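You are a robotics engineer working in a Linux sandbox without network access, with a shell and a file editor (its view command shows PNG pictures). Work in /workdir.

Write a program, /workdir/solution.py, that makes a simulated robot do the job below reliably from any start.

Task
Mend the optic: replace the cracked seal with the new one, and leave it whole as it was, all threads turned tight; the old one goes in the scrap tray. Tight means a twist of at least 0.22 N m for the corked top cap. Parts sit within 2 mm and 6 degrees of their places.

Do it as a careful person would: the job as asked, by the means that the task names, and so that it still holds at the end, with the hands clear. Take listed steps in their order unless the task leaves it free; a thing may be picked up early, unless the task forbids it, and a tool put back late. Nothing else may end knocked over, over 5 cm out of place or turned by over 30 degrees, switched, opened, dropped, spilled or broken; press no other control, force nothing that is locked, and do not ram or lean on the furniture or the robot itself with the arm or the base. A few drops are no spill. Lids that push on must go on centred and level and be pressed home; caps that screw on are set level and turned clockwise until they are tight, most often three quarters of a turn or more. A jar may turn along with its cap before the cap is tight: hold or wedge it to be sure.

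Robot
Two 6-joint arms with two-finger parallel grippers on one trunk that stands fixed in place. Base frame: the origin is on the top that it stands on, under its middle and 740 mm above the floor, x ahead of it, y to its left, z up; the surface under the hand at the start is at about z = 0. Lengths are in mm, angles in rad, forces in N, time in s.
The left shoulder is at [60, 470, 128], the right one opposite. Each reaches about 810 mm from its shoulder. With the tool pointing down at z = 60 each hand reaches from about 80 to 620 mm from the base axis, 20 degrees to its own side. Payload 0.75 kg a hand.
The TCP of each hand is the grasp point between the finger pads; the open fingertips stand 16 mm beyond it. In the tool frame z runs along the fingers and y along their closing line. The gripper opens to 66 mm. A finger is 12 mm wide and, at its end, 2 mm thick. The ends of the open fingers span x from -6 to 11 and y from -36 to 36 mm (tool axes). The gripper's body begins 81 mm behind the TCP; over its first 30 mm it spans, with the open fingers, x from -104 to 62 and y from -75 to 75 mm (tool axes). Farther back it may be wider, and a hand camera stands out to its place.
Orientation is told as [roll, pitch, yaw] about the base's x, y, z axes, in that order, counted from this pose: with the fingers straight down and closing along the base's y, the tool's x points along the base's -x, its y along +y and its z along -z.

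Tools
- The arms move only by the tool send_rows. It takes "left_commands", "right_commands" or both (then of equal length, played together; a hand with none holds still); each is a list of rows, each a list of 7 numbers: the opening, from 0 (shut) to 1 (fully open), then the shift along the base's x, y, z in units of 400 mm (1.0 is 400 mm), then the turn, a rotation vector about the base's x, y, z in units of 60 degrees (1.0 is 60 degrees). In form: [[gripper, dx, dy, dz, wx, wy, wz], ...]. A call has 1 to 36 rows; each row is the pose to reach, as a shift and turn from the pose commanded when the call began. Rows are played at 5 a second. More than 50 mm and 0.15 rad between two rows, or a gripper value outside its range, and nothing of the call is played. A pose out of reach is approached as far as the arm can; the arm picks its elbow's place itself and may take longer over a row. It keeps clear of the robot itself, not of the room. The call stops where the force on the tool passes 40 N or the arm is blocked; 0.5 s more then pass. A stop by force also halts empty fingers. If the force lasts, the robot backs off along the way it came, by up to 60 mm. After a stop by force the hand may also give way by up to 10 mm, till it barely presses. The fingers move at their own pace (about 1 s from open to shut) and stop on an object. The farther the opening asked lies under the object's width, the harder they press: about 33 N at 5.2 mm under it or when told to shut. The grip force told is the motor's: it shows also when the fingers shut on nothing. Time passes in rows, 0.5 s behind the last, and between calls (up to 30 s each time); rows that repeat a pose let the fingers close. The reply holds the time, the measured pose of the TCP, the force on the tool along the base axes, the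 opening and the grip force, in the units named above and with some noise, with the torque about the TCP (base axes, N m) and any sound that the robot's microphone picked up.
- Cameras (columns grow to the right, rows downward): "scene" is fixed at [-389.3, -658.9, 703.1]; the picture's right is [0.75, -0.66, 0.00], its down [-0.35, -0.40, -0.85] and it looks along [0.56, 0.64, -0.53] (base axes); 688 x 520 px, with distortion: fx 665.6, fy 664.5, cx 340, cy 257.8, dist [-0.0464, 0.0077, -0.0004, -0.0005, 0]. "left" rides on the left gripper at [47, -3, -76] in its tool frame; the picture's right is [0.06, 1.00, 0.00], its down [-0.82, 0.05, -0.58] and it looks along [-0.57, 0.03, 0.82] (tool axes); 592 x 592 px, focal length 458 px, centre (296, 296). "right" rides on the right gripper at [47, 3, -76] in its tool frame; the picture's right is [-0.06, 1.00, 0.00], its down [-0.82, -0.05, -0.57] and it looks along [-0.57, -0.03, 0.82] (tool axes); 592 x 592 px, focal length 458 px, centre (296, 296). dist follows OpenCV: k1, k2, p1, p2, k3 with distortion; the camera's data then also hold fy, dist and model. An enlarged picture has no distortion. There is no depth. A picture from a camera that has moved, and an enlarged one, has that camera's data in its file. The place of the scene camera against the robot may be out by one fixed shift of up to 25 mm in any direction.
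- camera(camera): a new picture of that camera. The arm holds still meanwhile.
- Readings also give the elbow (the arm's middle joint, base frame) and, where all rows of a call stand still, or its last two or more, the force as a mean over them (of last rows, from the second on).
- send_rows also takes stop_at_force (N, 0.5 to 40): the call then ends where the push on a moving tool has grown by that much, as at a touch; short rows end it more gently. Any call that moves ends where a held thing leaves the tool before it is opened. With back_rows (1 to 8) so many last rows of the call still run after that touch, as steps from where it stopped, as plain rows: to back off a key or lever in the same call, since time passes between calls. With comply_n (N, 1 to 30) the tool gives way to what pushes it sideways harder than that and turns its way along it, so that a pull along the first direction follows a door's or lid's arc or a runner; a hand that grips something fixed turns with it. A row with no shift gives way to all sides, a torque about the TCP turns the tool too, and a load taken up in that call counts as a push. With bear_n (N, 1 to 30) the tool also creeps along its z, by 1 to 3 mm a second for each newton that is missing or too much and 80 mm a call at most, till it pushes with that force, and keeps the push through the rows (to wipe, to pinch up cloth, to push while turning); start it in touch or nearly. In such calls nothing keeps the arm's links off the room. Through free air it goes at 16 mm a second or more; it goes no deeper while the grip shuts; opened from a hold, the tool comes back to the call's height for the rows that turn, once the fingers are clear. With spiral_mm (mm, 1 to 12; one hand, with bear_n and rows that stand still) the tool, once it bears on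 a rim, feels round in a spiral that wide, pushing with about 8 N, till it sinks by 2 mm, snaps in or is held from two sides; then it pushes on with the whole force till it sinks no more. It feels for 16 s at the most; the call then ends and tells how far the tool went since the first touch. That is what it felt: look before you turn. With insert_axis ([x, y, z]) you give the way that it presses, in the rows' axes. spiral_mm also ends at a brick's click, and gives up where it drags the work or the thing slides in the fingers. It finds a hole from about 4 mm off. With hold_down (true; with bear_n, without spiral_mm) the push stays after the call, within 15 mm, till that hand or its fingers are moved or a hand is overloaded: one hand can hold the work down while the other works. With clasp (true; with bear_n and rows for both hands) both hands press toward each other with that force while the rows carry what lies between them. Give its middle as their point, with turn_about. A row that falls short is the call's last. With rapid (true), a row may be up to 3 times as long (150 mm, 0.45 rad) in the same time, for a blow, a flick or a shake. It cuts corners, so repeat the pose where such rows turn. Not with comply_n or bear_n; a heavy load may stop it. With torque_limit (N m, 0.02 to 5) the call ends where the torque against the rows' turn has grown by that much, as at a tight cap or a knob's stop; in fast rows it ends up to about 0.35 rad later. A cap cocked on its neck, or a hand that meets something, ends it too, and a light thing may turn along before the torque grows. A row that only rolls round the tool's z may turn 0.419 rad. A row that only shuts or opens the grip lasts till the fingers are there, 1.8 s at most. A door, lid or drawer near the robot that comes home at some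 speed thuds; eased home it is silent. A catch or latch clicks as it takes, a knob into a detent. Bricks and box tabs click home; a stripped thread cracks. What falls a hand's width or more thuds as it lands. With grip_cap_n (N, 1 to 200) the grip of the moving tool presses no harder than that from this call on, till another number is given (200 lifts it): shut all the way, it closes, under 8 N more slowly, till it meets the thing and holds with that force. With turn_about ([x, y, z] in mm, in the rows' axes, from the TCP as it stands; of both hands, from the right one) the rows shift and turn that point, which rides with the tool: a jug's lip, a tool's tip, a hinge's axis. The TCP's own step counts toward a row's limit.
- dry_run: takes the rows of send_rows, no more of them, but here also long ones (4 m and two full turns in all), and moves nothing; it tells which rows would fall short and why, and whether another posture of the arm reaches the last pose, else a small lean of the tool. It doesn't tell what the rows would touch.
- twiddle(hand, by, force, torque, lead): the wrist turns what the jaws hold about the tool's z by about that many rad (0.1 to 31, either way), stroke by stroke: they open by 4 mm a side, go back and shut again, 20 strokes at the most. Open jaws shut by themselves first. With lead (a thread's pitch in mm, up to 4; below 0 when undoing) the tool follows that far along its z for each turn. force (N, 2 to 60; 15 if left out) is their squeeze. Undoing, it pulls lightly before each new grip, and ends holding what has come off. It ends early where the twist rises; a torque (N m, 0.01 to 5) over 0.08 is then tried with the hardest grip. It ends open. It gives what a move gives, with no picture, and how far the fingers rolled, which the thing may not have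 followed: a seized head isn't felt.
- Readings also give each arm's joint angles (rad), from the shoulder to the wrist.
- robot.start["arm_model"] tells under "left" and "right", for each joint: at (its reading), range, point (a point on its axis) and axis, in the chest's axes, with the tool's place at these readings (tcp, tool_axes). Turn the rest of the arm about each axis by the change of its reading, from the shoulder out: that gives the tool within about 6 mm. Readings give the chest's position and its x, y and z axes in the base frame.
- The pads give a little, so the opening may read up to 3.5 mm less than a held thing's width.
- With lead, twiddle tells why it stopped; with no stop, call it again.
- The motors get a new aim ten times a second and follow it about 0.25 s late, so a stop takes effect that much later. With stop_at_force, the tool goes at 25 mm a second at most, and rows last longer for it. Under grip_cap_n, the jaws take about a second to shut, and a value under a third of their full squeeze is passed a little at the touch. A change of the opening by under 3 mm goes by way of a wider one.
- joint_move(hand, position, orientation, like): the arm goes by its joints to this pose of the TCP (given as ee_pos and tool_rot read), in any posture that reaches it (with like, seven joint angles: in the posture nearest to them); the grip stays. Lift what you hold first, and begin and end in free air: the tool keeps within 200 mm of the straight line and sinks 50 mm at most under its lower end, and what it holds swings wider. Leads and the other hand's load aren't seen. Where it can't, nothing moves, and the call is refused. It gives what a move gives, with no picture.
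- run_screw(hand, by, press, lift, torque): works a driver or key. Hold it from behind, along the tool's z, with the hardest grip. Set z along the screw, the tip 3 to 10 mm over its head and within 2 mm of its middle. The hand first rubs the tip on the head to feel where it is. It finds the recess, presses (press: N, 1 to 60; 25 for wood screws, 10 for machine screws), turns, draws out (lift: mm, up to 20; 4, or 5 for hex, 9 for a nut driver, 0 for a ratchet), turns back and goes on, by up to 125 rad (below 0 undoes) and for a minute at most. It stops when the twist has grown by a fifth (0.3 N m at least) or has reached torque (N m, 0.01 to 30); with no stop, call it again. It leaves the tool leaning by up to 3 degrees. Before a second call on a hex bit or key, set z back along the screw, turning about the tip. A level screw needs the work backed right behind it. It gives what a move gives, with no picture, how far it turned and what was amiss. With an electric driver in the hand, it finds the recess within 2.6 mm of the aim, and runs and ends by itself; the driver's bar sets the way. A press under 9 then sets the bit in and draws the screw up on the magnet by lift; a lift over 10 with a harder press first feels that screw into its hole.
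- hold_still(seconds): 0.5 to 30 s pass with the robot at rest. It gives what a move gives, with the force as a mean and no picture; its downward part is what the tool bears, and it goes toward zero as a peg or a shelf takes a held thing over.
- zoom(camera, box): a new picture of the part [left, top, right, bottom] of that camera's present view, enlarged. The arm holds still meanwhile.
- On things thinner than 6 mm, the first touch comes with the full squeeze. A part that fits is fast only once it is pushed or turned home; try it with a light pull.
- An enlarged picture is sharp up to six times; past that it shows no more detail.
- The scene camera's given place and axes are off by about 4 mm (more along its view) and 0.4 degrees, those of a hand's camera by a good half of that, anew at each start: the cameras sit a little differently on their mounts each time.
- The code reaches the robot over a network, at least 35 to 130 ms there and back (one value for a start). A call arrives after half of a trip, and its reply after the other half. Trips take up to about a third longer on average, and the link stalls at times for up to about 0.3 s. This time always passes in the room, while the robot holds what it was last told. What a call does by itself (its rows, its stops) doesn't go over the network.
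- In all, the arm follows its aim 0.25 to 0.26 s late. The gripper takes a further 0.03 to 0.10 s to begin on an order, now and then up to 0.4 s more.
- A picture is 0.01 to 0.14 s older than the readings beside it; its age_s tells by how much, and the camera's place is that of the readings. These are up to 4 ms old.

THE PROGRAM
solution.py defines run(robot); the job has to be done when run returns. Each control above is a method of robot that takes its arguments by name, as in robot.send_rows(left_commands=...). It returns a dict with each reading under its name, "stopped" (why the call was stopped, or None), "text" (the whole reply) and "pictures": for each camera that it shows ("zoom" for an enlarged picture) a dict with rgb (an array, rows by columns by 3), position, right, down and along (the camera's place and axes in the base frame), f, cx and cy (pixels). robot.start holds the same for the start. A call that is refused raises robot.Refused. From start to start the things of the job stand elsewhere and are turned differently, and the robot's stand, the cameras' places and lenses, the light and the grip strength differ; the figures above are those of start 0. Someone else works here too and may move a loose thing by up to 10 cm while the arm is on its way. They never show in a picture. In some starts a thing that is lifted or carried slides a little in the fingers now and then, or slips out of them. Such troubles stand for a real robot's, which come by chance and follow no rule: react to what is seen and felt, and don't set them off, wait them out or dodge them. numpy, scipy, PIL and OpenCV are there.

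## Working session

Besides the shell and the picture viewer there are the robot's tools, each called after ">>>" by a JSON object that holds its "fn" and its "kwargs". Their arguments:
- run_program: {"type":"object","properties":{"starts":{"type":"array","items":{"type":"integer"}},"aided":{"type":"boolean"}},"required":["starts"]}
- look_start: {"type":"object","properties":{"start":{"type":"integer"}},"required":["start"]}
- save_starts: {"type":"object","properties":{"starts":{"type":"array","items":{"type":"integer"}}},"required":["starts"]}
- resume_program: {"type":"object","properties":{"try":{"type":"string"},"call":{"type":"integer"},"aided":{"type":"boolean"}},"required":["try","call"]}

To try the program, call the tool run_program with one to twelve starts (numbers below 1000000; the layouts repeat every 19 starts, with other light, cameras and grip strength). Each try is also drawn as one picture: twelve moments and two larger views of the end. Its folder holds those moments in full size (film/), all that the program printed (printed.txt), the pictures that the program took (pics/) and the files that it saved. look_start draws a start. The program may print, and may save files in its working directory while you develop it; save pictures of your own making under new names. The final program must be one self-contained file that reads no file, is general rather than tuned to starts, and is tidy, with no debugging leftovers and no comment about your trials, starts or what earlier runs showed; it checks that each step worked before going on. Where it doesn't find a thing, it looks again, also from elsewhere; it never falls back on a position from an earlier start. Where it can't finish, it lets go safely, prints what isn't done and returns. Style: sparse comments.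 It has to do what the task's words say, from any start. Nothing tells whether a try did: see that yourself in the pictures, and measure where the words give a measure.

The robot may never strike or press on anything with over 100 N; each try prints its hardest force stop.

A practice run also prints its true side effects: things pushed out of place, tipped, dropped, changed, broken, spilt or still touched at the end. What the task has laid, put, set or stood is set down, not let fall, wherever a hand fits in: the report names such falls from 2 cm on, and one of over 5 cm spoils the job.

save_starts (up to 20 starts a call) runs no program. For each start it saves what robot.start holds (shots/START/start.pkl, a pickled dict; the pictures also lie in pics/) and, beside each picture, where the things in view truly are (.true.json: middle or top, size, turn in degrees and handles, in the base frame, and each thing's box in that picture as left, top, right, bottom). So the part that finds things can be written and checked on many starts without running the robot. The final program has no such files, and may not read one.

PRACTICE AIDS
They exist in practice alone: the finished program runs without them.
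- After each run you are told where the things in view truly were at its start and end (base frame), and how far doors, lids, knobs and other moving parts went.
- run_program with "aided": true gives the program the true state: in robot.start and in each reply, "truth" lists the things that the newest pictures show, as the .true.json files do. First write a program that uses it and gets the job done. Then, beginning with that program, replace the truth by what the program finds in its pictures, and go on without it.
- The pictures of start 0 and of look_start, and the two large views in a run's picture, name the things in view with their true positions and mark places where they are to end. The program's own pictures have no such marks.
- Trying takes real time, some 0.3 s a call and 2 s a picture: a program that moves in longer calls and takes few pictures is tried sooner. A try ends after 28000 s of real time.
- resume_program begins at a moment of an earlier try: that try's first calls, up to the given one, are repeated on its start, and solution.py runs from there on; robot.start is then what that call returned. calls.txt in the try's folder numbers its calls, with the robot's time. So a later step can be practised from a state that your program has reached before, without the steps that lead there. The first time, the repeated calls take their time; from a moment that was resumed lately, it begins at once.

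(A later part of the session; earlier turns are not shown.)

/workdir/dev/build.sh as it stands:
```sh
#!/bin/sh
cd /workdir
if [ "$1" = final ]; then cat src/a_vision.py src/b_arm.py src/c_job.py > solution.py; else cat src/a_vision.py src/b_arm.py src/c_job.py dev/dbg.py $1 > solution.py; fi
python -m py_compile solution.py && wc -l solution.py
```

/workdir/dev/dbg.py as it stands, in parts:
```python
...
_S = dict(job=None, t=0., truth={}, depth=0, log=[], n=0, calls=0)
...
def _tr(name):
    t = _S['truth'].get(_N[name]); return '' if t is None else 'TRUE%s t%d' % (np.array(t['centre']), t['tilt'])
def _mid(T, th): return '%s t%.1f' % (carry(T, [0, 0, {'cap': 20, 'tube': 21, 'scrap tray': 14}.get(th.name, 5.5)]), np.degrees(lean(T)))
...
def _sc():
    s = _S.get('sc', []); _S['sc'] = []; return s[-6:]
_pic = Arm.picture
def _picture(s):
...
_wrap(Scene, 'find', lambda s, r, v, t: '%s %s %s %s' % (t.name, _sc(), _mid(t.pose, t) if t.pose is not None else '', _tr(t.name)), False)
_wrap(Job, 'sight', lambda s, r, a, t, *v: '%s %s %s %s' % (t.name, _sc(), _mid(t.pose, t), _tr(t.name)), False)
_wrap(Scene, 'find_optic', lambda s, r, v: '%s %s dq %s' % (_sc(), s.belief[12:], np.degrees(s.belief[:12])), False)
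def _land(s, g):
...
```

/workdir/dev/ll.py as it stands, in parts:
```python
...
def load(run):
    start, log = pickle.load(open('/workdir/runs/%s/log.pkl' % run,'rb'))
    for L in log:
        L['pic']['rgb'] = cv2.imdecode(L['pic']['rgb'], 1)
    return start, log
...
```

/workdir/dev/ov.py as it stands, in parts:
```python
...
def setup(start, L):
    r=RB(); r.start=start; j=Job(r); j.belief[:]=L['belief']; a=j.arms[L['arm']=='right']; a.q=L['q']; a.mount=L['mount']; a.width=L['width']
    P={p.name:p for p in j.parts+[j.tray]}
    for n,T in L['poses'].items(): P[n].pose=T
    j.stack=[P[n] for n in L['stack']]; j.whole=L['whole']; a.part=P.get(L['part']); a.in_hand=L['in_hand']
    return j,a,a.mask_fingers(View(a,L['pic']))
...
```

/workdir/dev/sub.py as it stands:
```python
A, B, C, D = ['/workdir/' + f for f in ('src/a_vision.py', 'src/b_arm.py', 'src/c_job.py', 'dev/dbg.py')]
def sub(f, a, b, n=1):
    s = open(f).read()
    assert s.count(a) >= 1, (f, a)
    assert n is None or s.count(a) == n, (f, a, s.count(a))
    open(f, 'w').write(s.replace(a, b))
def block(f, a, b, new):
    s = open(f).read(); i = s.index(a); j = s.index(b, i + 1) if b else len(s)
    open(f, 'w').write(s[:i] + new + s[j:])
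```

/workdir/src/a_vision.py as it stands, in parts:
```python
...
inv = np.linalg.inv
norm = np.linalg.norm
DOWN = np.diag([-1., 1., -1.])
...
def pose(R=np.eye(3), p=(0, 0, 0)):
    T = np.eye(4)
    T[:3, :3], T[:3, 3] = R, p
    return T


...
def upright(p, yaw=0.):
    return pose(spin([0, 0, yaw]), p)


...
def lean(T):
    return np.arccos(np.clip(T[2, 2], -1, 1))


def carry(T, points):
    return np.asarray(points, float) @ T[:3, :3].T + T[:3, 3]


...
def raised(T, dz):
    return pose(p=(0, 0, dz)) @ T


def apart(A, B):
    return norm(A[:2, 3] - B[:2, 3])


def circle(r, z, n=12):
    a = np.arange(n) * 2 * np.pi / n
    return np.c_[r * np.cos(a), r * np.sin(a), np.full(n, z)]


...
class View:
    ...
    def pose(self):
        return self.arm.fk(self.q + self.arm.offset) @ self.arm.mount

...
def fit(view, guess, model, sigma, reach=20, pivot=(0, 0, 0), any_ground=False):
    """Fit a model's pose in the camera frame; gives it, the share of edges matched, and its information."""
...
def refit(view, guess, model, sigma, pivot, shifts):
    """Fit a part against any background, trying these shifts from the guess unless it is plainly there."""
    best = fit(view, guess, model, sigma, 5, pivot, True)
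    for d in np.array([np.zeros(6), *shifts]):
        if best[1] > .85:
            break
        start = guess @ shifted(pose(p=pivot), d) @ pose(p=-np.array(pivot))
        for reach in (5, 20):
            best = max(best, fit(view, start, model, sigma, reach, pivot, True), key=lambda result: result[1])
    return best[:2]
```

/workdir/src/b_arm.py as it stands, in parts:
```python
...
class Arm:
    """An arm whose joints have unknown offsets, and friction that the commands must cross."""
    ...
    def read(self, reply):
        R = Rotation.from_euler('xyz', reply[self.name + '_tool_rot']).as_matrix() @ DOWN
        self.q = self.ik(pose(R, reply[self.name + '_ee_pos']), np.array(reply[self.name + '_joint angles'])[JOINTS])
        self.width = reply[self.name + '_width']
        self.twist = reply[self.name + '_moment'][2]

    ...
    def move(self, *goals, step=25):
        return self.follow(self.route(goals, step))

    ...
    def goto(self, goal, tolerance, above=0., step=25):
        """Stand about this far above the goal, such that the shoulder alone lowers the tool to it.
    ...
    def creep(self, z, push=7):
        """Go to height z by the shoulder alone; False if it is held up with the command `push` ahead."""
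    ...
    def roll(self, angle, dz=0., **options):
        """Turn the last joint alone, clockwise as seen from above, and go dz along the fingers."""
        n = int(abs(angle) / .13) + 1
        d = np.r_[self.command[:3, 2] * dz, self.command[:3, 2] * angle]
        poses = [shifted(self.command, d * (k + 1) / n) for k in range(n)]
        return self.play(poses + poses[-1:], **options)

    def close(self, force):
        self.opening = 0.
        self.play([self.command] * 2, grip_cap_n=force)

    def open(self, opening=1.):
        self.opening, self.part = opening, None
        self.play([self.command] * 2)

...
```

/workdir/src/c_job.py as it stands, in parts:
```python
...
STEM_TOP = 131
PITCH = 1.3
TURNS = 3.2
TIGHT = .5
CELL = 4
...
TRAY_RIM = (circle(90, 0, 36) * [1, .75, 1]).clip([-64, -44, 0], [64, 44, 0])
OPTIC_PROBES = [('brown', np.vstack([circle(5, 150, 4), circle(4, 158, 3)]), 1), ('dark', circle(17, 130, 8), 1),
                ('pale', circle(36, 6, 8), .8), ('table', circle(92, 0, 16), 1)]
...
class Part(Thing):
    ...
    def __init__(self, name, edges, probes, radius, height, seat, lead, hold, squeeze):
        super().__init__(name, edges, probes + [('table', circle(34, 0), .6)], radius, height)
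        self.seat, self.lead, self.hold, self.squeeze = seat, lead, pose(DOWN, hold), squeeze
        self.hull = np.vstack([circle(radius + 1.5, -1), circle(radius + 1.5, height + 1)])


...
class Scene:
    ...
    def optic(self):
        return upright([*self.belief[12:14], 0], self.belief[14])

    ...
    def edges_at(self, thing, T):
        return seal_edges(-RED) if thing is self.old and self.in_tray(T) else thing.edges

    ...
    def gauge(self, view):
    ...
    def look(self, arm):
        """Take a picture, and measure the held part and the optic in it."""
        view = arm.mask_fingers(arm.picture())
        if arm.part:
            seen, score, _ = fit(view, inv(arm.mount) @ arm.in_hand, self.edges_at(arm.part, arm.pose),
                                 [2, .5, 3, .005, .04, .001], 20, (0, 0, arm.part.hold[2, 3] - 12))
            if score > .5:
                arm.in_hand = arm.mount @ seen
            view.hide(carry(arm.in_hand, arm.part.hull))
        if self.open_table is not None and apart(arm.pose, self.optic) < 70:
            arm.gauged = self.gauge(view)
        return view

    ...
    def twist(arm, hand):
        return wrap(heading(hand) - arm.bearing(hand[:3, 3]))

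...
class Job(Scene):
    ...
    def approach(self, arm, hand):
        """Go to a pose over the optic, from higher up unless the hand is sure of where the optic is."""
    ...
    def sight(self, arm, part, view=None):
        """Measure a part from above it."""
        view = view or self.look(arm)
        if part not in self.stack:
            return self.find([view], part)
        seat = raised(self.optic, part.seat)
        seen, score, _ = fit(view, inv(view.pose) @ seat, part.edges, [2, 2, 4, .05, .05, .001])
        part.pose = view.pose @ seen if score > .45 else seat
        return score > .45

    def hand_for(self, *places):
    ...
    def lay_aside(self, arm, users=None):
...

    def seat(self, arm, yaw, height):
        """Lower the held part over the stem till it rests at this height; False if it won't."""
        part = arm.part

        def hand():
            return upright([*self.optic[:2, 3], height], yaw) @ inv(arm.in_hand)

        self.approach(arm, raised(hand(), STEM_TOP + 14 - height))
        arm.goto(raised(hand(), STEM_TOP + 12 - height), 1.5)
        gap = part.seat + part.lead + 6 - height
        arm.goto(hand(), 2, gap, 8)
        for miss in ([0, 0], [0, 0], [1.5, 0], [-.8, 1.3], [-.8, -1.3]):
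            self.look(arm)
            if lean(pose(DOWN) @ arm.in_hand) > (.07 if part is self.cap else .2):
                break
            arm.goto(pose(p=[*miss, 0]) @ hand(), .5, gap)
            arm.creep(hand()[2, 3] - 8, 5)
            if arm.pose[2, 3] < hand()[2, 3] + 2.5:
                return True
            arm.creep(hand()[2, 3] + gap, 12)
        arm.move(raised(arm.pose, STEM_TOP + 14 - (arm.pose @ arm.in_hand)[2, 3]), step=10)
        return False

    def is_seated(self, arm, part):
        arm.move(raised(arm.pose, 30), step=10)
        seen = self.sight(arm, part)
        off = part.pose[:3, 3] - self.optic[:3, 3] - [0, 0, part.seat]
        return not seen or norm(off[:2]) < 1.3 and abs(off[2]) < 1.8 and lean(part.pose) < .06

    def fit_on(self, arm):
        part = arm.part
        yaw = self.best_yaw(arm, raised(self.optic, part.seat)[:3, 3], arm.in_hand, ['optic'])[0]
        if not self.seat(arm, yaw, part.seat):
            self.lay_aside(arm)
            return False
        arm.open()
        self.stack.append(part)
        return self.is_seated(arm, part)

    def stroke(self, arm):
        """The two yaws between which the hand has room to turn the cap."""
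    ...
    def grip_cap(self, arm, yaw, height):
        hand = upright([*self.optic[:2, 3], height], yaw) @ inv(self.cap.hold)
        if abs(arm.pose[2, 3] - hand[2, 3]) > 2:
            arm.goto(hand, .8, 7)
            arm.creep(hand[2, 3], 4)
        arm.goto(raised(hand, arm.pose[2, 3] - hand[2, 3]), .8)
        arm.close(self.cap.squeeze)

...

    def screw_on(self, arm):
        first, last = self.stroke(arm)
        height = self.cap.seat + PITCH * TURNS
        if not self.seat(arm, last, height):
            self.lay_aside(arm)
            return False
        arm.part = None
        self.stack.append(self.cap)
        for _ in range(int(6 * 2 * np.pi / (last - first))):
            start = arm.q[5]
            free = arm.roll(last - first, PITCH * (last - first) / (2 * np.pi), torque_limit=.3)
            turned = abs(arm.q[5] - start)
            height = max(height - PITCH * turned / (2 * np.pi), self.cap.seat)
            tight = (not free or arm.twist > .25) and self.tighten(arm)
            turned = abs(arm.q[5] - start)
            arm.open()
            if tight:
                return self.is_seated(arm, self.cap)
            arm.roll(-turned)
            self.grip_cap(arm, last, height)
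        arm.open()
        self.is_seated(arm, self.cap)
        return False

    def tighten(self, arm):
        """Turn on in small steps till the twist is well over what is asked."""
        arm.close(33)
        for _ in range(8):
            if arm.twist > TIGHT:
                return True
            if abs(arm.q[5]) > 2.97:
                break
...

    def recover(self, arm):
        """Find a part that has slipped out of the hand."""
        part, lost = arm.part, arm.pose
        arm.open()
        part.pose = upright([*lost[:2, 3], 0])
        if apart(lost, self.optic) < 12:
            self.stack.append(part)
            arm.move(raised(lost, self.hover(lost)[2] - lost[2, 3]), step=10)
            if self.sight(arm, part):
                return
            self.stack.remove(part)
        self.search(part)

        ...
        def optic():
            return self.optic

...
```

```bash
cd /workdir && python - <<'E'
import sys; sys.path.insert(0,'dev')
from sub import *
sub(A, '''            best = max(best, fit(view, start, model, sigma, reach, pivot, True), key=lambda result: result[1])
''', '''            result = fit(view, start, model, sigma, reach, pivot, True)
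            best = result if result[1] > best[1] + .03 else best
''')
E
cat > dev/t4.py <<'E'
import sys; sys.path.insert(0,'/workdir/dev')
from ov import *
N={'cap': 'corked top cap', 'tube': 'sight tube', 'cracked seal': 'cracked seal', 'new seal': 'seal'}
for run in sys.argv[2:]:
    start,log=load(run); o=None
    for k,L in enumerate(log):
        if o is None and 'sight tube' in L['truth']: o=np.array(L['truth']['sight tube']['centre'])*[1,1,0]
        if L['part'] or not L['stack'] or L['stack'][-1]!=sys.argv[1] or k<6: continue
        j,a,v=setup(start,L)
        if apart(a.pose,j.optic)>30: continue
        j.doubt=np.diag([.002**2]*12+[.3,.3,1e-6]); g=j.gauge(v)
        p=j.stack[-1]; seat=raised(j.optic,p.seat); mid=(0,0,p.height/2); out=''
        sig=[2,2,3,.04,.04,.001]
        R=[fit(v,inv(v.pose)@seat,p.edges,[2,2,4,.05,.05,.001])[:2], refit(v,inv(v.pose)@seat,p.edges,sig,mid,[(x,y,2,0,0,0) for x,y,_ in circle(3,0,5)])]
        for T,s in R:
            H=v.pose@T; out+=' | %.2f %s t%.1f'%(s,carry(H,mid)-carry(seat,mid),np.degrees(lean(H)))
        t=L['truth'].get(N[p.name]); print(run[-2:],k,int(g),'z%3d'%a.pose[2,3],out,'| TRUE',t and (np.array(t['centre'])-o-[0,0,p.seat+p.height/2],t['tilt']))
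E
python dev/t4.py tube 024_start{19,20,22,26,28,30} | sed 's/array//;s/  */ /g'
```

```text
19 12 1 z159 | 0.93 [ 0. 0.4 -0.2] t0.1 | 0.93 [ 0.1 0.4 -0.1] t0.1 | TRUE (([0., 0., 0.]), 0)
19 13 1 z115 | 0.88 [ 0.1 0.4 -0.2] t0.2 | 0.93 [ 0.1 0.4 -0.1] t0.2 | TRUE (([0., 0., 0.]), 0)
19 57 1 z137 | 0.81 [-1.4 1.2 0.8] t3.0 | 0.95 [-0.3 0.4 -0.2] t0.2 | TRUE (([0., 1., 0.]), 0)
19 58 1 z162 | 0.81 [-1.4 1.2 0.7] t3.2 | 0.98 [-0.3 0.4 -0.1] t0.4 | TRUE (([0., 1., 0.]), 0)
19 59 1 z120 | 0.66 [-2. 1.2 1.4] t3.3 | 0.89 [-0.3 0.4 -0.1] t0.2 | TRUE (([0., 1., 0.]), 0)
19 64 1 z138 | 0.59 [-1.6 1.2 1.7] t4.5 | 0.88 [ 0.5 -0.1 0.1] t0.4 | TRUE (([0., 0., 0.]), 0)
19 65 1 z161 | 0.78 [-1.1 0.9 1.6] t4.1 | 0.95 [ 0.6 -0.3 -0.3] t0.4 | TRUE (([0., 0., 0.]), 0)
19 66 1 z121 | 0.66 [-1. 0.9 1. ] t5.9 | 0.91 [ 0.6 -0.1 -0.1] t0.4 | TRUE (([0., 0., 0.]), 0)
19 81 1 z138 | 0.78 [-1.3 1.3 0.8] t3.0 | 0.90 [-0.2 0.8 -0.1] t0.4 | TRUE (([0., 1., 0.]), 0)
19 82 1 z162 | 0.84 [-1.5 1.2 0.8] t3.0 | 0.92 [-0.3 0.7 0.2] t0.3 | TRUE (([0., 1., 0.]), 0)
19 83 1 z119 | 0.70 [-1.7 1.6 1.2] t3.2 | 0.84 [-0.2 0.9 -0.1] t0.4 | TRUE (([0., 1., 0.]), 0)
19 87 1 z140 | 0.65 [-1.1 1.1 1.8] t5.7 | 0.94 [ 0.9 -0.1 -0. ] t0.5 | TRUE (([1., 0., 0.]), 0)
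19 88 1 z164 | 0.78 [-1. 0.9 2.1] t4.4 | 0.93 [ 0.9 -0.2 -0.1] t0.5 | TRUE (([1., 0., 0.]), 0)
19 89 1 z119 | 0.53 [-0.8 0.8 1.2] t6.2 | 0.93 [ 1. -0. -0.1] t0.5 | TRUE (([1., 0., 0.]), 0)
20 12 1 z162 | 0.92 [ 0. 0.5 -0.3] t0.7 | 0.94 [ 0. 0.4 -0.3] t0.6 | TRUE (([0., 0., 0.]), 0)
20 13 1 z116 | 0.91 [-0.1 0.6 -0.2] t0.6 | 0.92 [-0.1 0.6 -0.2] t0.6 | TRUE (([0., 0., 0.]), 0)
20 50 1 z143 | 0.63 [ 0.4 -0. 0.8] t4.2 | 0.91 [-0.8 1.4 -0.3] t0.5 | TRUE (([-1., 1., 0.]), 0)
20 51 1 z163 | 0.64 [ 0.9 -0.4 1.6] t4.6 | 0.94 [-0.7 1.4 -0.7] t0.7 | TRUE (([-1., 1., 0.]), 0)
20 52 1 z119 | 0.63 [ 1.2 -0.5 2.4] t4.2 | 0.93 [-0.7 1.4 -0.2] t0.5 | TRUE (([-1., 1., 0.]), 0)
20 56 1 z144 | 0.76 [0.9 0.1 1.2] t5.6 | 0.93 [-0.1 1.4 0. ] t0.6 | TRUE (([0., 1., 0.]), 0)
20 57 1 z164 | 0.69 [ 1.4 -0.4 1.9] t4.6 | 0.96 [-0.1 1.4 -0.5] t0.8 | TRUE (([0., 1., 0.]), 0)
20 58 1 z120 | 0.50 [ 1.3 -0.8 1.6] t4.4 | 0.96 [-0.1 1.3 -0. ] t0.6 | TRUE (([0., 1., 0.]), 0)
20 62 1 z140 | 0.64 [ 1.6 -0.2 2.1] t4.6 | 0.91 [0.3 1.6 0.2] t0.7 | TRUE (([0., 1., 0.]), 0)
20 63 1 z164 | 0.69 [ 1.7 -0.1 1.4] t4.7 | 0.95 [ 0.4 1.7 -0.2] t0.7 | TRUE (([0., 1., 0.]), 0)
20 64 1 z117 | 0.62 [ 2. -0.5 2.4] t4.4 | 0.93 [ 0.3 1.5 -0. ] t0.6 | TRUE (([0., 1., 0.]), 0)
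20 68 1 z139 | 0.70 [ 1.2 -0. 1.3] t6.0 | 0.93 [0.3 1.5 0.1] t0.7 | TRUE (([1., 1., 0.]), 0)
20 69 1 z164 | 0.64 [ 1.6 -0. 1.4] t4.8 | 0.96 [ 0.3 1.7 -0.4] t0.8 | TRUE (([1., 1., 0.]), 0)
20 70 1 z120 | 0.62 [1.3 0. 1.2] t6.0 | 0.94 [ 0.2 1.6 -0. ] t0.7 | TRUE (([1., 1., 0.]), 0)
20 74 1 z143 | 0.75 [ 1.7 -0.4 1.1] t3.9 | 0.89 [ 0.8 1. -0.1] t0.7 | TRUE (([1., 0., 0.]), 0)
20 75 1 z164 | 0.69 [ 1.9 -0.3 1. ] t4.0 | 0.91 [ 0.9 1.1 -0.5] t0.8 | TRUE (([1., 0., 0.]), 0)
20 76 1 z117 | 0.72 [ 1.5 -0.2 0.7] t5.0 | 0.89 [ 0.9 1. -0.1] t0.7 | TRUE (([1., 0., 0.]), 0)
20 91 1 z143 | 0.70 [ 0.6 -0.1 1.1] t4.4 | 0.92 [-0.6 1.2 -0.1] t0.7 | TRUE (([0., 1., 0.]), 0)
22 12 1 z162 | 0.92 [0.2 0.8 0.1] t0.6 | 0.89 [0.2 0.8 0.1] t0.6 | TRUE (([0., 0., 0.]), 0)
22 13 1 z118 | 0.89 [0.2 0.7 0.1] t0.5 | 0.94 [0.2 0.7 0.1] t0.5 | TRUE (([0., 0., 0.]), 0)
22 37 1 z137 | 0.65 [ 1. -0. 0.7] t5.4 | 0.96 [ 0.1 1.5 -0.2] t0.5 | TRUE (([0., 1., 0.]), 0)
22 38 1 z160 | 0.75 [ 0.9 1.4 -0.2] t3.4 | 0.91 [ 0.5 0.7 -0.3] t0.2 | TRUE (([0., 1., 0.]), 0)
22 39 1 z117 | 0.66 [1.4 2.2 0.7] t2.9 | 0.88 [ 0.7 0.4 -1.1] t0.3 | TRUE (([0., 1., 0.]), 0)
22 43 1 z141 | 0.62 [-0.9 0.2 5.2] t9.8 | 0.66 [-2.2 -1. 0. ] t1.9 | TRUE (([-2., -2., 2.]), 5)
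22 44 1 z165 | 0.65 [-0.7 0.7 6.2] t9.8 | 0.67 [-1.6 -1.7 -0.8] t0.7 | TRUE (([-2., -2., 2.]), 5)
22 45 1 z124 | 0.50 [-0.3 1.7 6. ] t7.0 | 0.94 [-2.4 -2.8 0.4] t5.2 | TRUE (([-2., -2., 2.]), 5)
22 49 1 z143 | 0.52 [-0.1 1.4 7.4] t7.7 | 0.93 [-2.5 -3.4 1. ] t5.4 | TRUE (([-2., -3., 2.]), 5)
22 50 1 z165 | 0.63 [-0.8 0. 6. ] t10.1 | 0.78 [-1.8 -2.6 -1.3] t1.3 | TRUE (([-2., -3., 2.]), 5)
22 51 1 z123 | 0.48 [-0.2 1.7 6.4] t6.6 | 0.95 [-2.4 -3.5 0.3] t5.4 | TRUE (([-2., -3., 2.]), 5)
22 55 1 z145 | 0.51 [0.2 0.8 7.5] t8.3 | 0.69 [-1. -2.2 4.1] t0.4 | TRUE (([-2., -4., 2.]), 5)
22 56 1 z161 | 0.59 [-0.5 -0.6 5.5] t10.2 | 0.78 [-1.6 -3.2 -1.5] t1.3 | TRUE (([-2., -4., 2.]), 5)
22 57 1 z122 | 0.48 [0.1 1.4 6.8] t6.2 | 0.93 [-2. -4.2 0.5] t5.5 | TRUE (([-2., -4., 2.]), 5)
22 61 1 z147 | 0.34 [-0.1 2.2 9.2] t5.8 | 0.96 [-3.2 -3.8 1.6] t5.8 | TRUE (([-3., -4., 2.]), 5)
26 12 1 z162 | 0.88 [-0.8 0. -0.1] t0.2 | 0.87 [-0.9 0. -0.1] t0.2 | TRUE (([0., 0., 0.]), 0)
26 13 1 z115 | 0.87 [-1. -0. -0.] t0.2 | 0.94 [-1. -0. -0.] t0.2 | TRUE (([0., 0., 0.]), 0)
26 53 1 z137 | 0.59 [ 2.1 -4.4 0.1] t4.5 | 0.79 [ 2.6 -4.9 1.2] t5.0 | TRUE (([ 3., -5., 2.]), 5)
26 54 1 z164 | 0.44 [ 0.8 -2.3 -5.2] t4.2 | 0.47 [ 0.8 -2.9 -3.8] t2.7 | TRUE (([ 3., -5., 2.]), 5)
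26 55 1 z118 | 0.35 [ 0.9 -2. -3.1] t3.6 | 0.76 [ 2.4 -4.2 0.7] t4.4 | TRUE (([ 3., -5., 2.]), 5)
26 59 1 z134 | 0.49 [ 0.9 -2.2 -3.6] t3.1 | 0.74 [ 2.5 -4.2 1.4] t4.0 | TRUE (([ 3., -3., 2.]), 5)
26 60 1 z163 | 0.57 [ 2.1 -3.1 -1.3] t5.6 | 0.75 [ 2.4 -4.2 1. ] t4.7 | TRUE (([ 3., -3., 2.]), 5)
26 61 1 z113 | 0.65 [ 2.1 -4. 1.1] t4.4 | 0.73 [ 2.3 -4.3 1.5] t4.3 | TRUE (([ 3., -3., 2.]), 5)
26 66 1 z137 | 0.74 [ 1.3 -2.6 0.6] t2.3 | 0.73 [ 1.3 -2.6 0.6] t2.3 | TRUE (([ 1., -2., 1.]), 3)
26 67 1 z163 | 0.77 [ 1.6 -2.8 0.8] t2.6 | 0.86 [ 1.6 -3. 1.2] t2.3 | TRUE (([ 1., -2., 1.]), 3)
26 68 1 z119 | 0.78 [ 1.4 -2.9 1.3] t3.0 | 0.83 [ 1.5 -1.9 0.8] t2.5 | TRUE (([ 1., -2., 1.]), 3)
26 72 1 z139 | 0.64 [ 2. -2.8 1.8] t3.5 | 0.90 [ 1.4 -0.4 -0.3] t0.1 | TRUE (([1., 0., 0.]), 0)
26 73 1 z164 | 0.74 [ 1.7 -2.3 1.5] t3.3 | 0.92 [ 1.5 -0.4 -0.2] t0.3 | TRUE (([1., 0., 0.]), 0)
26 74 1 z118 | 0.69 [ 2.1 -2.8 1.8] t3.6 | 0.90 [ 1.3 -0.5 -0.2] t0.1 | TRUE (([1., 0., 0.]), 0)
26 81 1 z133 | 0.35 [ 0.1 -1.9 -0.9] t3.7 | 0.50 [-1.4 4.7 4.7] t3.9 | TRUE (([-2., 7., 1.]), 8)
28 12 1 z162 | 0.93 [-0.4 0.7 0.4] t0.5 | 0.93 [-0.4 0.7 0.4] t0.5 | TRUE (([0., 0., 0.]), 0)
28 13 1 z119 | 0.87 [-0.4 0.7 0.2] t0.5 | 0.92 [-0.4 0.7 0.2] t0.5 | TRUE (([0., 0., 0.]), 0)
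28 41 1 z136 | 0.75 [-0.7 0.9 0.6] t4.6 | 0.92 [ 0.3 -0.1 -0.3] t0.3 | TRUE (([0., 0., 0.]), 0)
28 42 1 z164 | 0.65 [-0.7 0.7 0.3] t5.0 | 0.83 [ 0.2 -0.2 -0.3] t0.3 | TRUE (([0., 0., 0.]), 0)
28 43 1 z118 | 0.61 [-0.9 1.1 0.3] t4.9 | 0.92 [ 0.3 -0.2 -0.4] t0.3 | TRUE (([0., 0., 0.]), 0)
28 47 1 z137 | 0.65 [-1.1 0.8 0.7] t4.0 | 0.91 [ 0.3 -0.4 -0.2] t0.4 | TRUE (([ 0., -1., 0.]), 0)
28 48 1 z164 | 0.66 [-1.3 0.8 1.9] t3.7 | 0.84 [ 0.3 -0.4 -0.4] t0.5 | TRUE (([ 0., -1., 0.]), 0)
28 49 1 z122 | 0.59 [-1. 0.7 0.2] t5.2 | 0.92 [ 0.4 -0.6 -0.3] t0.4 | TRUE (([ 0., -1., 0.]), 0)
28 53 1 z140 | 0.81 [-0.9 1.4 0.6] t3.3 | 0.90 [ 0.2 0.5 -0.2] t0.6 | TRUE (([-1., 0., 0.]), 0)
28 54 1 z164 | 0.73 [-0.5 1. -0.3] t4.7 | 0.83 [ 0.1 0.6 -0.2] t0.6 | TRUE (([-1., 0., 0.]), 0)
28 55 1 z115 | 0.66 [-1.2 1.8 1.2] t3.4 | 0.89 [ 0.3 0.5 -0.4] t0.6 | TRUE (([-1., 0., 0.]), 0)
28 70 1 z138 | 0.72 [ 1.3 -2. 0.9] t2.9 | 0.94 [ 0.5 -0.7 -0.3] t0.2 | TRUE (([ 1., -1., 0.]), 0)
28 71 1 z161 | 0.72 [ 1.8 -0.3 -0. ] t5.1 | 0.88 [ 1.3 -1.4 -0.6] t0.7 | TRUE (([ 1., -1., 0.]), 0)
28 72 1 z117 | 0.62 [2.3 0.8 1.5] t3.8 | 0.93 [ 1.5 -1.8 -1.3] t0.7 | TRUE (([ 1., -1., 0.]), 0)
28 76 1 z135 | 0.73 [ 0.9 -0.1 -0.1] t5.6 | 0.94 [ 0.1 -1. -0.7] t0.5 | TRUE (([0., 0., 0.]), 0)
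28 77 1 z163 | 0.77 [ 0.9 0. -0.4] t5.1 | 0.92 [ 0.1 -0.9 -0.7] t0.5 | TRUE (([0., 0., 0.]), 0)
28 78 1 z116 | 0.62 [ 1.2 0. -0.2] t6.2 | 0.93 [ 0.2 -1.2 -1.2] t0.6 | TRUE (([0., 0., 0.]), 0)
28 82 1 z136 | 0.67 [0.5 0.2 1.2] t5.0 | 0.96 [-0.5 -1.7 -0.9] t0.6 | TRUE (([ 0., -1., 0.]), 0)
28 83 1 z165 | 0.75 [ 0.5 -0.1 -0. ] t6.2 | 0.93 [-0.5 -1.5 -0.6] t0.7 | TRUE (([ 0., -1., 0.]), 0)
28 84 1 z118 | 0.63 [0.9 1.1 2.3] t4.7 | 0.90 [-0.4 -1.9 -1. ] t0.7 | TRUE (([ 0., -1., 0.]), 0)
28 88 1 z141 | 0.72 [0.9 0.5 2. ] t4.8 | 0.94 [-0.1 -1.7 -0.6] t0.7 | TRUE (([ 0., -1., 0.]), 0)
30 12 1 z162 | 0.92 [-0. 0.5 -0.9] t0.3 | 0.89 [-0. 0.5 -0.9] t0.3 | TRUE (([0., 0., 0.]), 0)
30 13 1 z113 | 0.89 [-0. 0.8 -0.5] t0.5 | 0.93 [ 0. 0.8 -0.4] t0.5 | TRUE (([0., 0., 0.]), 0)
30 61 1 z138 | 0.67 [ 0.8 -1.1 0.6] t4.1 | 0.91 [-0.4 0.4 0.1] t0.2 | TRUE (([-1., 0., 0.]), 0)
30 62 1 z165 | 0.64 [ 0.7 -1. 0.7] t4.0 | 0.79 [-0.4 0.4 0. ] t0.2 | TRUE (([-1., 0., 0.]), 0)
30 63 1 z118 | 0.61 [ 0.8 -2.3 2.5] t3.8 | 0.86 [-0.4 0.4 -0.1] t0.3 | TRUE (([-1., 0., 0.]), 0)
30 78 1 z137 | 0.71 [ 1.1 -1.3 0.4] t3.5 | 0.93 [ 0.7 0.2 -0.1] t0.2 | TRUE (([0., 0., 0.]), 0)
30 79 1 z165 | 0.80 [ 1. -1.4 1.2] t3.4 | 0.89 [ 0.6 0.2 -0.1] t0.2 | TRUE (([0., 0., 0.]), 0)
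30 80 1 z120 | 0.53 [ 1.1 -1.6 0.2] t4.0 | 0.89 [ 0.6 0.2 -0.2] t0.3 | TRUE (([0., 0., 0.]), 0)
30 88 1 z137 | 0.60 [ 0.9 -1.5 1.2] t4.9 | 0.91 [-0.2 1. -0.3] t0.3 | TRUE (([0., 1., 0.]), 0)
30 89 1 z164 | 0.76 [ 0.6 -1.2 1.7] t4.9 | 0.86 [-0.2 1. -0.2] t0.3 | TRUE (([0., 1., 0.]), 0)
30 90 1 z120 | 0.51 [ 0.8 -1.4 0.4] t5.0 | 0.92 [-0.2 1. -0.3] t0.3 | TRUE (([0., 1., 0.]), 0)
30 105 1 z139 | 0.72 [ 0.6 -1.3 0.4] t3.3 | 0.87 [ 0. 0.1 -0.1] t0.2 | TRUE (([0., 0., 0.]), 0)
```

```bash
cd /workdir && for p in "new seal" "cracked seal" cap; do python dev/t4.py "$p" 024_start{19,20,22,26,28,30} | sed 's/array//;s/  */ /g' | awk 'NR%2==1 || /xx/'; echo; done
```

```text
19 29 1 z121 | 0.75 [-0.1 0.2 0.2] t1.5 | 0.78 [-0.1 0.2 0.2] t1.4 | TRUE (([0. , 0. , 0.5]), 0)
22 29 1 z122 | 0.79 [-0.2 -0.4 0.2] t1.4 | 0.80 [-0.2 -0.4 0.2] t1.4 | TRUE (([0. , 0. , 0.5]), 0)
28 35 1 z122 | 0.75 [ 0.5 0.1 -0.4] t1.5 | 0.76 [ 0.6 0.1 -0.5] t1.3 | TRUE (([0. , 0. , 0.5]), 0)

19 17 1 z229 | 0.79 [ 0.7 -0.4 -3.7] t2.5 | 0.83 [ 0.8 -0.2 -3.1] t2.1 | TRUE (([0. , 0. , 0.5]), 0)
19 19 1 z 96 | 0.74 [-0.3 -0.2 0. ] t1.2 | 0.77 [-0.3 -0.2 0.1] t1.2 | TRUE (([0. , 0. , 0.5]), 0)
20 18 1 z 97 | 0.74 [0.3 2.1 0.1] t1.6 | 0.78 [0.3 2.1 0.1] t1.5 | TRUE (([0. , 0. , 0.5]), 0)
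22 18 1 z163 | 0.72 [-0.6 1.1 -1.9] t2.0 | 0.78 [-0.7 1.1 -1.8] t1.7 | TRUE (([0. , 0. , 0.5]), 0)
26 17 1 z164 | 0.68 [ 0.1 -0.2 0.3] t1.5 | 0.71 [ 0.1 -0.2 0.2] t1.4 | TRUE (([0. , 0. , 0.5]), 0)
28 17 1 z223 | 0.73 [0.2 0.1 0.3] t1.3 | 0.77 [0.2 0.1 0.3] t1.2 | TRUE (([-1. , 0. , 0.5]), 0)
28 19 1 z 97 | 0.70 [-0.7 0.5 0.4] t1.4 | 0.74 [-0.7 0.5 0.4] t1.3 | TRUE (([-1. , 0. , 0.5]), 0)
30 18 1 z 98 | 0.71 [-0.1 -0.2 -0.1] t1.0 | 0.76 [-0.1 -0.2 -0.1] t1.0 | TRUE (([0. , 0. , 0.5]), 0)

19 6 0 z247 | 0.87 [-4.9 -4.9 0.8] t1.1 | 0.87 [-4.9 -4.9 0.6] t1.0 | TRUE (([0. , 0. , 0.4]), 0)
19 8 1 z149 | 0.59 [ 1.1 -0.6 -1.2] t0.3 | 0.64 [-0.1 0.1 0.4] t0.1 | TRUE (([0. , 0. , 0.4]), 0)
20 7 1 z188 | 0.66 [-0.3 -0.3 -0.4] t0.2 | 0.72 [-0.6 -0.5 -1.1] t0.6 | TRUE (([0. , 0. , 0.4]), 0)
22 6 1 z246 | 0.82 [-1.2 0.5 0.6] t0.7 | 0.89 [-0.9 0.5 0.8] t1.2 | TRUE (([0. , 0. , 0.4]), 0)
22 8 1 z152 | 0.68 [-0.7 -0.3 -1.1] t1.1 | 0.72 [-0.6 -0.3 -1. ] t1.0 | TRUE (([0. , 0. , 0.4]), 0)
22 68 1 z193 | 0.74 [-1.7 -0.2 -0.1] t0.7 | 0.82 [-1.5 -0.2 0.1] t0.9 | TRUE (([0. , 0. , 0.4]), 0)
22 73 1 z178 | 0.75 [-0.1 -0.1 -0.3] t0.4 | 0.80 [-0.1 -0.1 -0.2] t0.4 | TRUE (([0. , 0. , 0.4]), 0)
26 7 1 z185 | 0.74 [-0.2 -0.1 0.4] t0.4 | 0.82 [-0.1 -0.3 -0.3] t0.5 | TRUE (([0. , 0. , 0.4]), 0)
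26 94 1 z178 | 0.66 [-0. 0.2 0.9] t0.2 | 0.67 [-0.1 0.2 0.9] t0.3 | TRUE (([0. , 0. , 0.4]), 0)
28 7 1 z189 | 0.75 [-0.2 0.1 -0.2] t0.6 | 0.77 [ 0.2 -0. 0.4] t0.6 | TRUE (([0. , 0. , 0.4]), 0)
30 6 0 z244 | 0.86 [-0.5 -5.8 0.9] t1.9 | 0.86 [-0.5 -5.9 0.9] t1.3 | TRUE (([0. , 0. , 0.4]), 0)
30 8 1 z148 | 0.57 [ 1.2 -0.6 -1.3] t0.5 | 0.64 [-0. 0.1 0.2] t0.1 | TRUE (([0. , 0. , 0.4]), 0)
```

```bash
cd /workdir && python - <<'E'
import sys; sys.path.insert(0,'dev')
from sub import *
block(C, "            seen, score, _ = fit(view, inv(arm.mount) @ arm.in_hand", "            if score > .5:", '''            seen, score = refit(view, inv(arm.mount) @ arm.in_hand, self.edges_at(arm.part, arm.pose),
                                [2, .5, 3, .005, .04, .001], (0, 0, arm.part.hold[2, 3] - 12), SLIDES)
''')
sub(C, "OPTIC_PROBES =", '''SLIDES = [(0, 0, dz, 0, tilt, 0) for dz, tilt in ((-4, 0), (0, .14), (0, -.14), (-8, 0), (3, 0))]
MISFITS = [(x, y, 1.5, y / 35, -x / 35, 0) for x, y, _ in circle(3.5, 0, 6)]
OPTIC_PROBES =''')
sub(C, '''        seen, score, _ = fit(view, inv(view.pose) @ seat, part.edges, [2, 2, 4, .05, .05, .001])
        part.pose = view.pose @ seen if score > .45 else seat
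        return score > .45
''', '''        seen, score = refit(view, inv(view.pose) @ seat, part.edges, [2, 2, 3, .04, .04, .001],
                            (0, 0, part.height / 2), MISFITS)
        part.pose = view.pose @ seen if score > .5 else seat
        return score > .5
''')
block(C, "    def seat(self", "    def fit_on(", '''    def seat(self, arm, yaw, height):
        """Lower the held part over the stem till it rests at this height; False if it won't."""
        part = arm.part
        aside = (self.new.pose - self.optic)[:2, 3].clip(-1.6, 1.6) / 2 if part is self.tube else np.zeros(2)

        def hand(z, shift=0):
            return upright([*self.optic[:2, 3] + aside + shift, z], yaw) @ inv(arm.in_hand)

        self.approach(arm, hand(STEM_TOP + 14))
        arm.goto(hand(STEM_TOP + 12), 1.5)
        meet = part.seat + part.lead
        arm.goto(hand(meet), 2, 6, 8)
        for shift in ([0, 0], [0, 0], [1.5, 0], [-.8, 1.3], [-.8, -1.3]):
            self.look(arm)
            if lean(pose(DOWN) @ arm.in_hand) > (.07 if part is self.cap else .15):
                break
            arm.goto(hand(meet, shift), .5, 6)
            arm.creep(hand(height - 8)[2, 3], 5)
            if arm.pose[2, 3] < hand(height + 2.5)[2, 3]:
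                self.look(arm)
                rest = arm.pose @ arm.in_hand
                if rest[2, 3] < height + 2 and lean(rest) < .07:
                    return True
            arm.creep(hand(meet + 6)[2, 3], 12)
        arm.move(raised(arm.pose, STEM_TOP + 14 - (arm.pose @ arm.in_hand)[2, 3]), step=10)
        return False

    def is_seated(self, arm, part, tolerance):
        for rise in (30, 25):
            arm.move(raised(arm.pose, rise), step=10)
            if self.sight(arm, part):
                off = part.pose[:3, 3] - self.optic[:3, 3] - [0, 0, part.seat]
                if max(norm(off[:2]), abs(off[2]), 30 * lean(part.pose)) < tolerance:
                    return True
        return False

''')
sub(C, "        return self.is_seated(arm, part)\n", "        return self.is_seated(arm, part, 1.7)\n")
block(C, "    def screw_on(", "    def recover(", '''    def screw_on(self, arm):
        first, last = self.stroke(arm)
        if not self.seat(arm, last, self.cap.seat + PITCH * TURNS):
            self.lay_aside(arm)
            return False
        arm.part = None
        self.stack.append(self.cap)
        turns, drag = 0, .1
        while True:
            start = arm.q[5]
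            free = arm.roll(last - first, PITCH * (last - first) / (2 * np.pi), torque_limit=.3)
            tight = (not free or arm.twist > drag + .15) and self.tighten(arm, drag + TIGHT)
            drag = drag if turns or not free else arm.twist
            turned = abs(arm.q[5] - start)
            turns += turned / (2 * np.pi)
            arm.open()
            if tight or turns > 2 * TURNS:
                return self.is_seated(arm, self.cap, 3) and tight and turns > TURNS - .7
            arm.roll(-turned)
            self.grip_cap(arm, last, self.cap.seat + PITCH * max(0, TURNS - turns))

    def tighten(self, arm, twist):
        """Turn on in small steps till the cap bears this twist."""
        arm.close(33)
        for _ in range(8):
            if arm.twist > twist or abs(arm.q[5]) > 2.97:
                break
            arm.roll(np.clip((twist + .08 - arm.twist) / 2, .04, .12))
        return arm.twist > twist

''')
sub(C, "TIGHT = .5", "TIGHT = .45")
E
grep -n "MISFITS =" src/c_job.py; dev/build.sh
```

```text
15:MISFITS = [(x, y, 1.5, y / 35, -x / 35, 0) for x, y, _ in circle(3.5, 0, 6)]
1240 solution.py
```

```bash
cd /workdir && python - <<'E'
import sys; sys.path.insert(0,'dev')
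from sub import *
sub(C, "(x, y, 1.5, y / 35, -x / 35, 0)", "(x, y, 1.5, -y / 35, x / 35, 0)")
sub(C, '''        part.pose = view.pose @ seen if score > .5 else seat
''', '''        part.pose = view.pose @ seen if score > .5 else seat
        part.off = (part.pose - seat)[:3, 3]
''')
sub(C, "        aside = (self.new.pose - self.optic)[:2, 3].clip(-1.6, 1.6) / 2 if part is self.tube else np.zeros(2)\n", "        aside = self.new.off[:2] / 2 * (part is self.tube)\n")
sub(C, '''            if self.sight(arm, part):
                off = part.pose[:3, 3] - self.optic[:3, 3] - [0, 0, part.seat]
                if max(norm(off[:2]), abs(off[2]), 30 * lean(part.pose)) < tolerance:
                    return True
''', '''            if self.sight(arm, part) and max(norm(part.off[:2]), abs(part.off[2]), 30 * lean(part.pose)) < tolerance:
                return True
''')
sub(C, '''        self.hull = np.vstack(''', '''        self.off = np.zeros(3)
        self.hull = np.vstack(''')
sub(D, "'%s %s %s %s' % (t.name, _sc(), _mid(t.pose, t), _tr(t.name)), False)\n_wrap(Scene, 'find_optic'", "'%s %s off%s %s %s' % (t.name, _sc()[-1:], t.off, _mid(t.pose, t), _tr(t.name)) if t in s.stack else '', False)\n_wrap(Scene, 'find_optic'")
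sub(D, "_pic = Arm.picture", """_refit = refit
def refit(*a, **k):
    keep = list(_S.get('sc', [])); r = _refit(*a, **k); _S['sc'] = keep + [round(float(r[1]), 2)]; return r
_pic = Arm.picture""")
E
dev/build.sh
cat > dev/sm.py <<'E'
import sys,re,glob
for d in sorted(glob.glob('/workdir/runs/%s_start*'%sys.argv[1]), key=lambda d:int(d.split('start')[1])):
    L=open(d+'/log.txt').read().splitlines(); out=[]
    for l in L:
        w=l.split()
        if len(w)<3: continue
        t=int(float(w[0])); k=w[2]
        if k=='bring': out.append('| %s@%d'%(w[3],t))
        elif k in('search','recover'): out.append('%s@%d'%(k.upper(),t))
        elif k=='STOPPED' and 'torque grew' not in l: out.append('STOP@%d'%t)
        elif k in('=take','=seat','=is_seated','=lay','=scrap','=screw_on','=tighten') and w[3]=='False': out.append('%s-F@%d'%(k[1:],t))
        elif k=='learn': out.append('REJ@%d'%t)
        elif k=='take': out.append(w[3][0].upper())
        elif k=='=creep' and w[3]=='False' and cur=='seat': out.append('.')
        elif k=='=roll': mz=w[w.index('Mz')+1]
        elif k=='=tighten': out.append('Mz'+mz)
        if k in ('seat','take','lay','unscrew'): cur=k
        if k=='=seat': cur=''
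    print(d.split('start')[1], '(%d)'%(int(d.split('start')[1])%19), ' '.join(out), 'end', t)
E
python dev/sm.py 024 | cut -c1-300
```

```text
1243 solution.py
19 (0) | cap@24 R | tube@197 R | cracked@235 L | new@296 R . | tube@362 R . . . . . seat-F@445 R . . . . . seat-F@545 R . is_seated-F@604 R . . is_seated-F@662 R . . . . . seat-F@746 R . is_seated-F@808 R . is_seated-F@849 R . . . . . seat-F@929 end 963
20 (1) | cap@24 L | tube@212 L | cracked@252 L | new@311 R L . | tube@438 L . . . . . seat-F@544 L . is_seated-F@608 L . is_seated-F@661 L . is_seated-F@717 L . is_seated-F@762 L . is_seated-F@808 L . . . . . seat-F@899 L . is_seated-F@957 end 972
22 (3) | cap@26 L | tube@222 L | cracked@264 R | new@330 L . | tube@402 R . . . is_seated-F@483 L . is_seated-F@549 L . is_seated-F@605 L . is_seated-F@654 L . | cap@699 L . Mz0.51 is_seated-F@866 screw_on-F@866 L . Mz0.57 end 1192
26 (7) | cap@24 L | tube@226 L | cracked@267 L R | new@386 L . . . . . seat-F@504 L . . . . | tube@623 L . is_seated-F@685 L . is_seated-F@729 L . . is_seated-F@799 L . is_seated-F@857 L . . . . | cap@942 L SEARCH@947 take-F@975 L . tighten-F@1093 tighten-F@1117 Mz0.54 end 1275
28 (9) REJ@25 | cap@25 L | tube@197 L | cracked@243 R SEARCH@282 | new@328 L . | tube@391 L . is_seated-F@433 L . is_seated-F@477 L . is_seated-F@519 L . . . . . seat-F@611 R . is_seated-F@682 L . is_seated-F@744 L . is_seated-F@796 L . is_seated-F@845 end 856
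30 (11) | cap@24 R | tube@201 R | cracked@240 R L | new@346 R . | tube@414 R . . . . . seat-F@520 R . . . . . seat-F@618 R . is_seated-F@679 R . . . . . seat-F@777 R . is_seated-F@842 R . . . . . is_seated-F@938 R . . . . . seat-F@1030 R . is_seated-F@1089 end 1101
```

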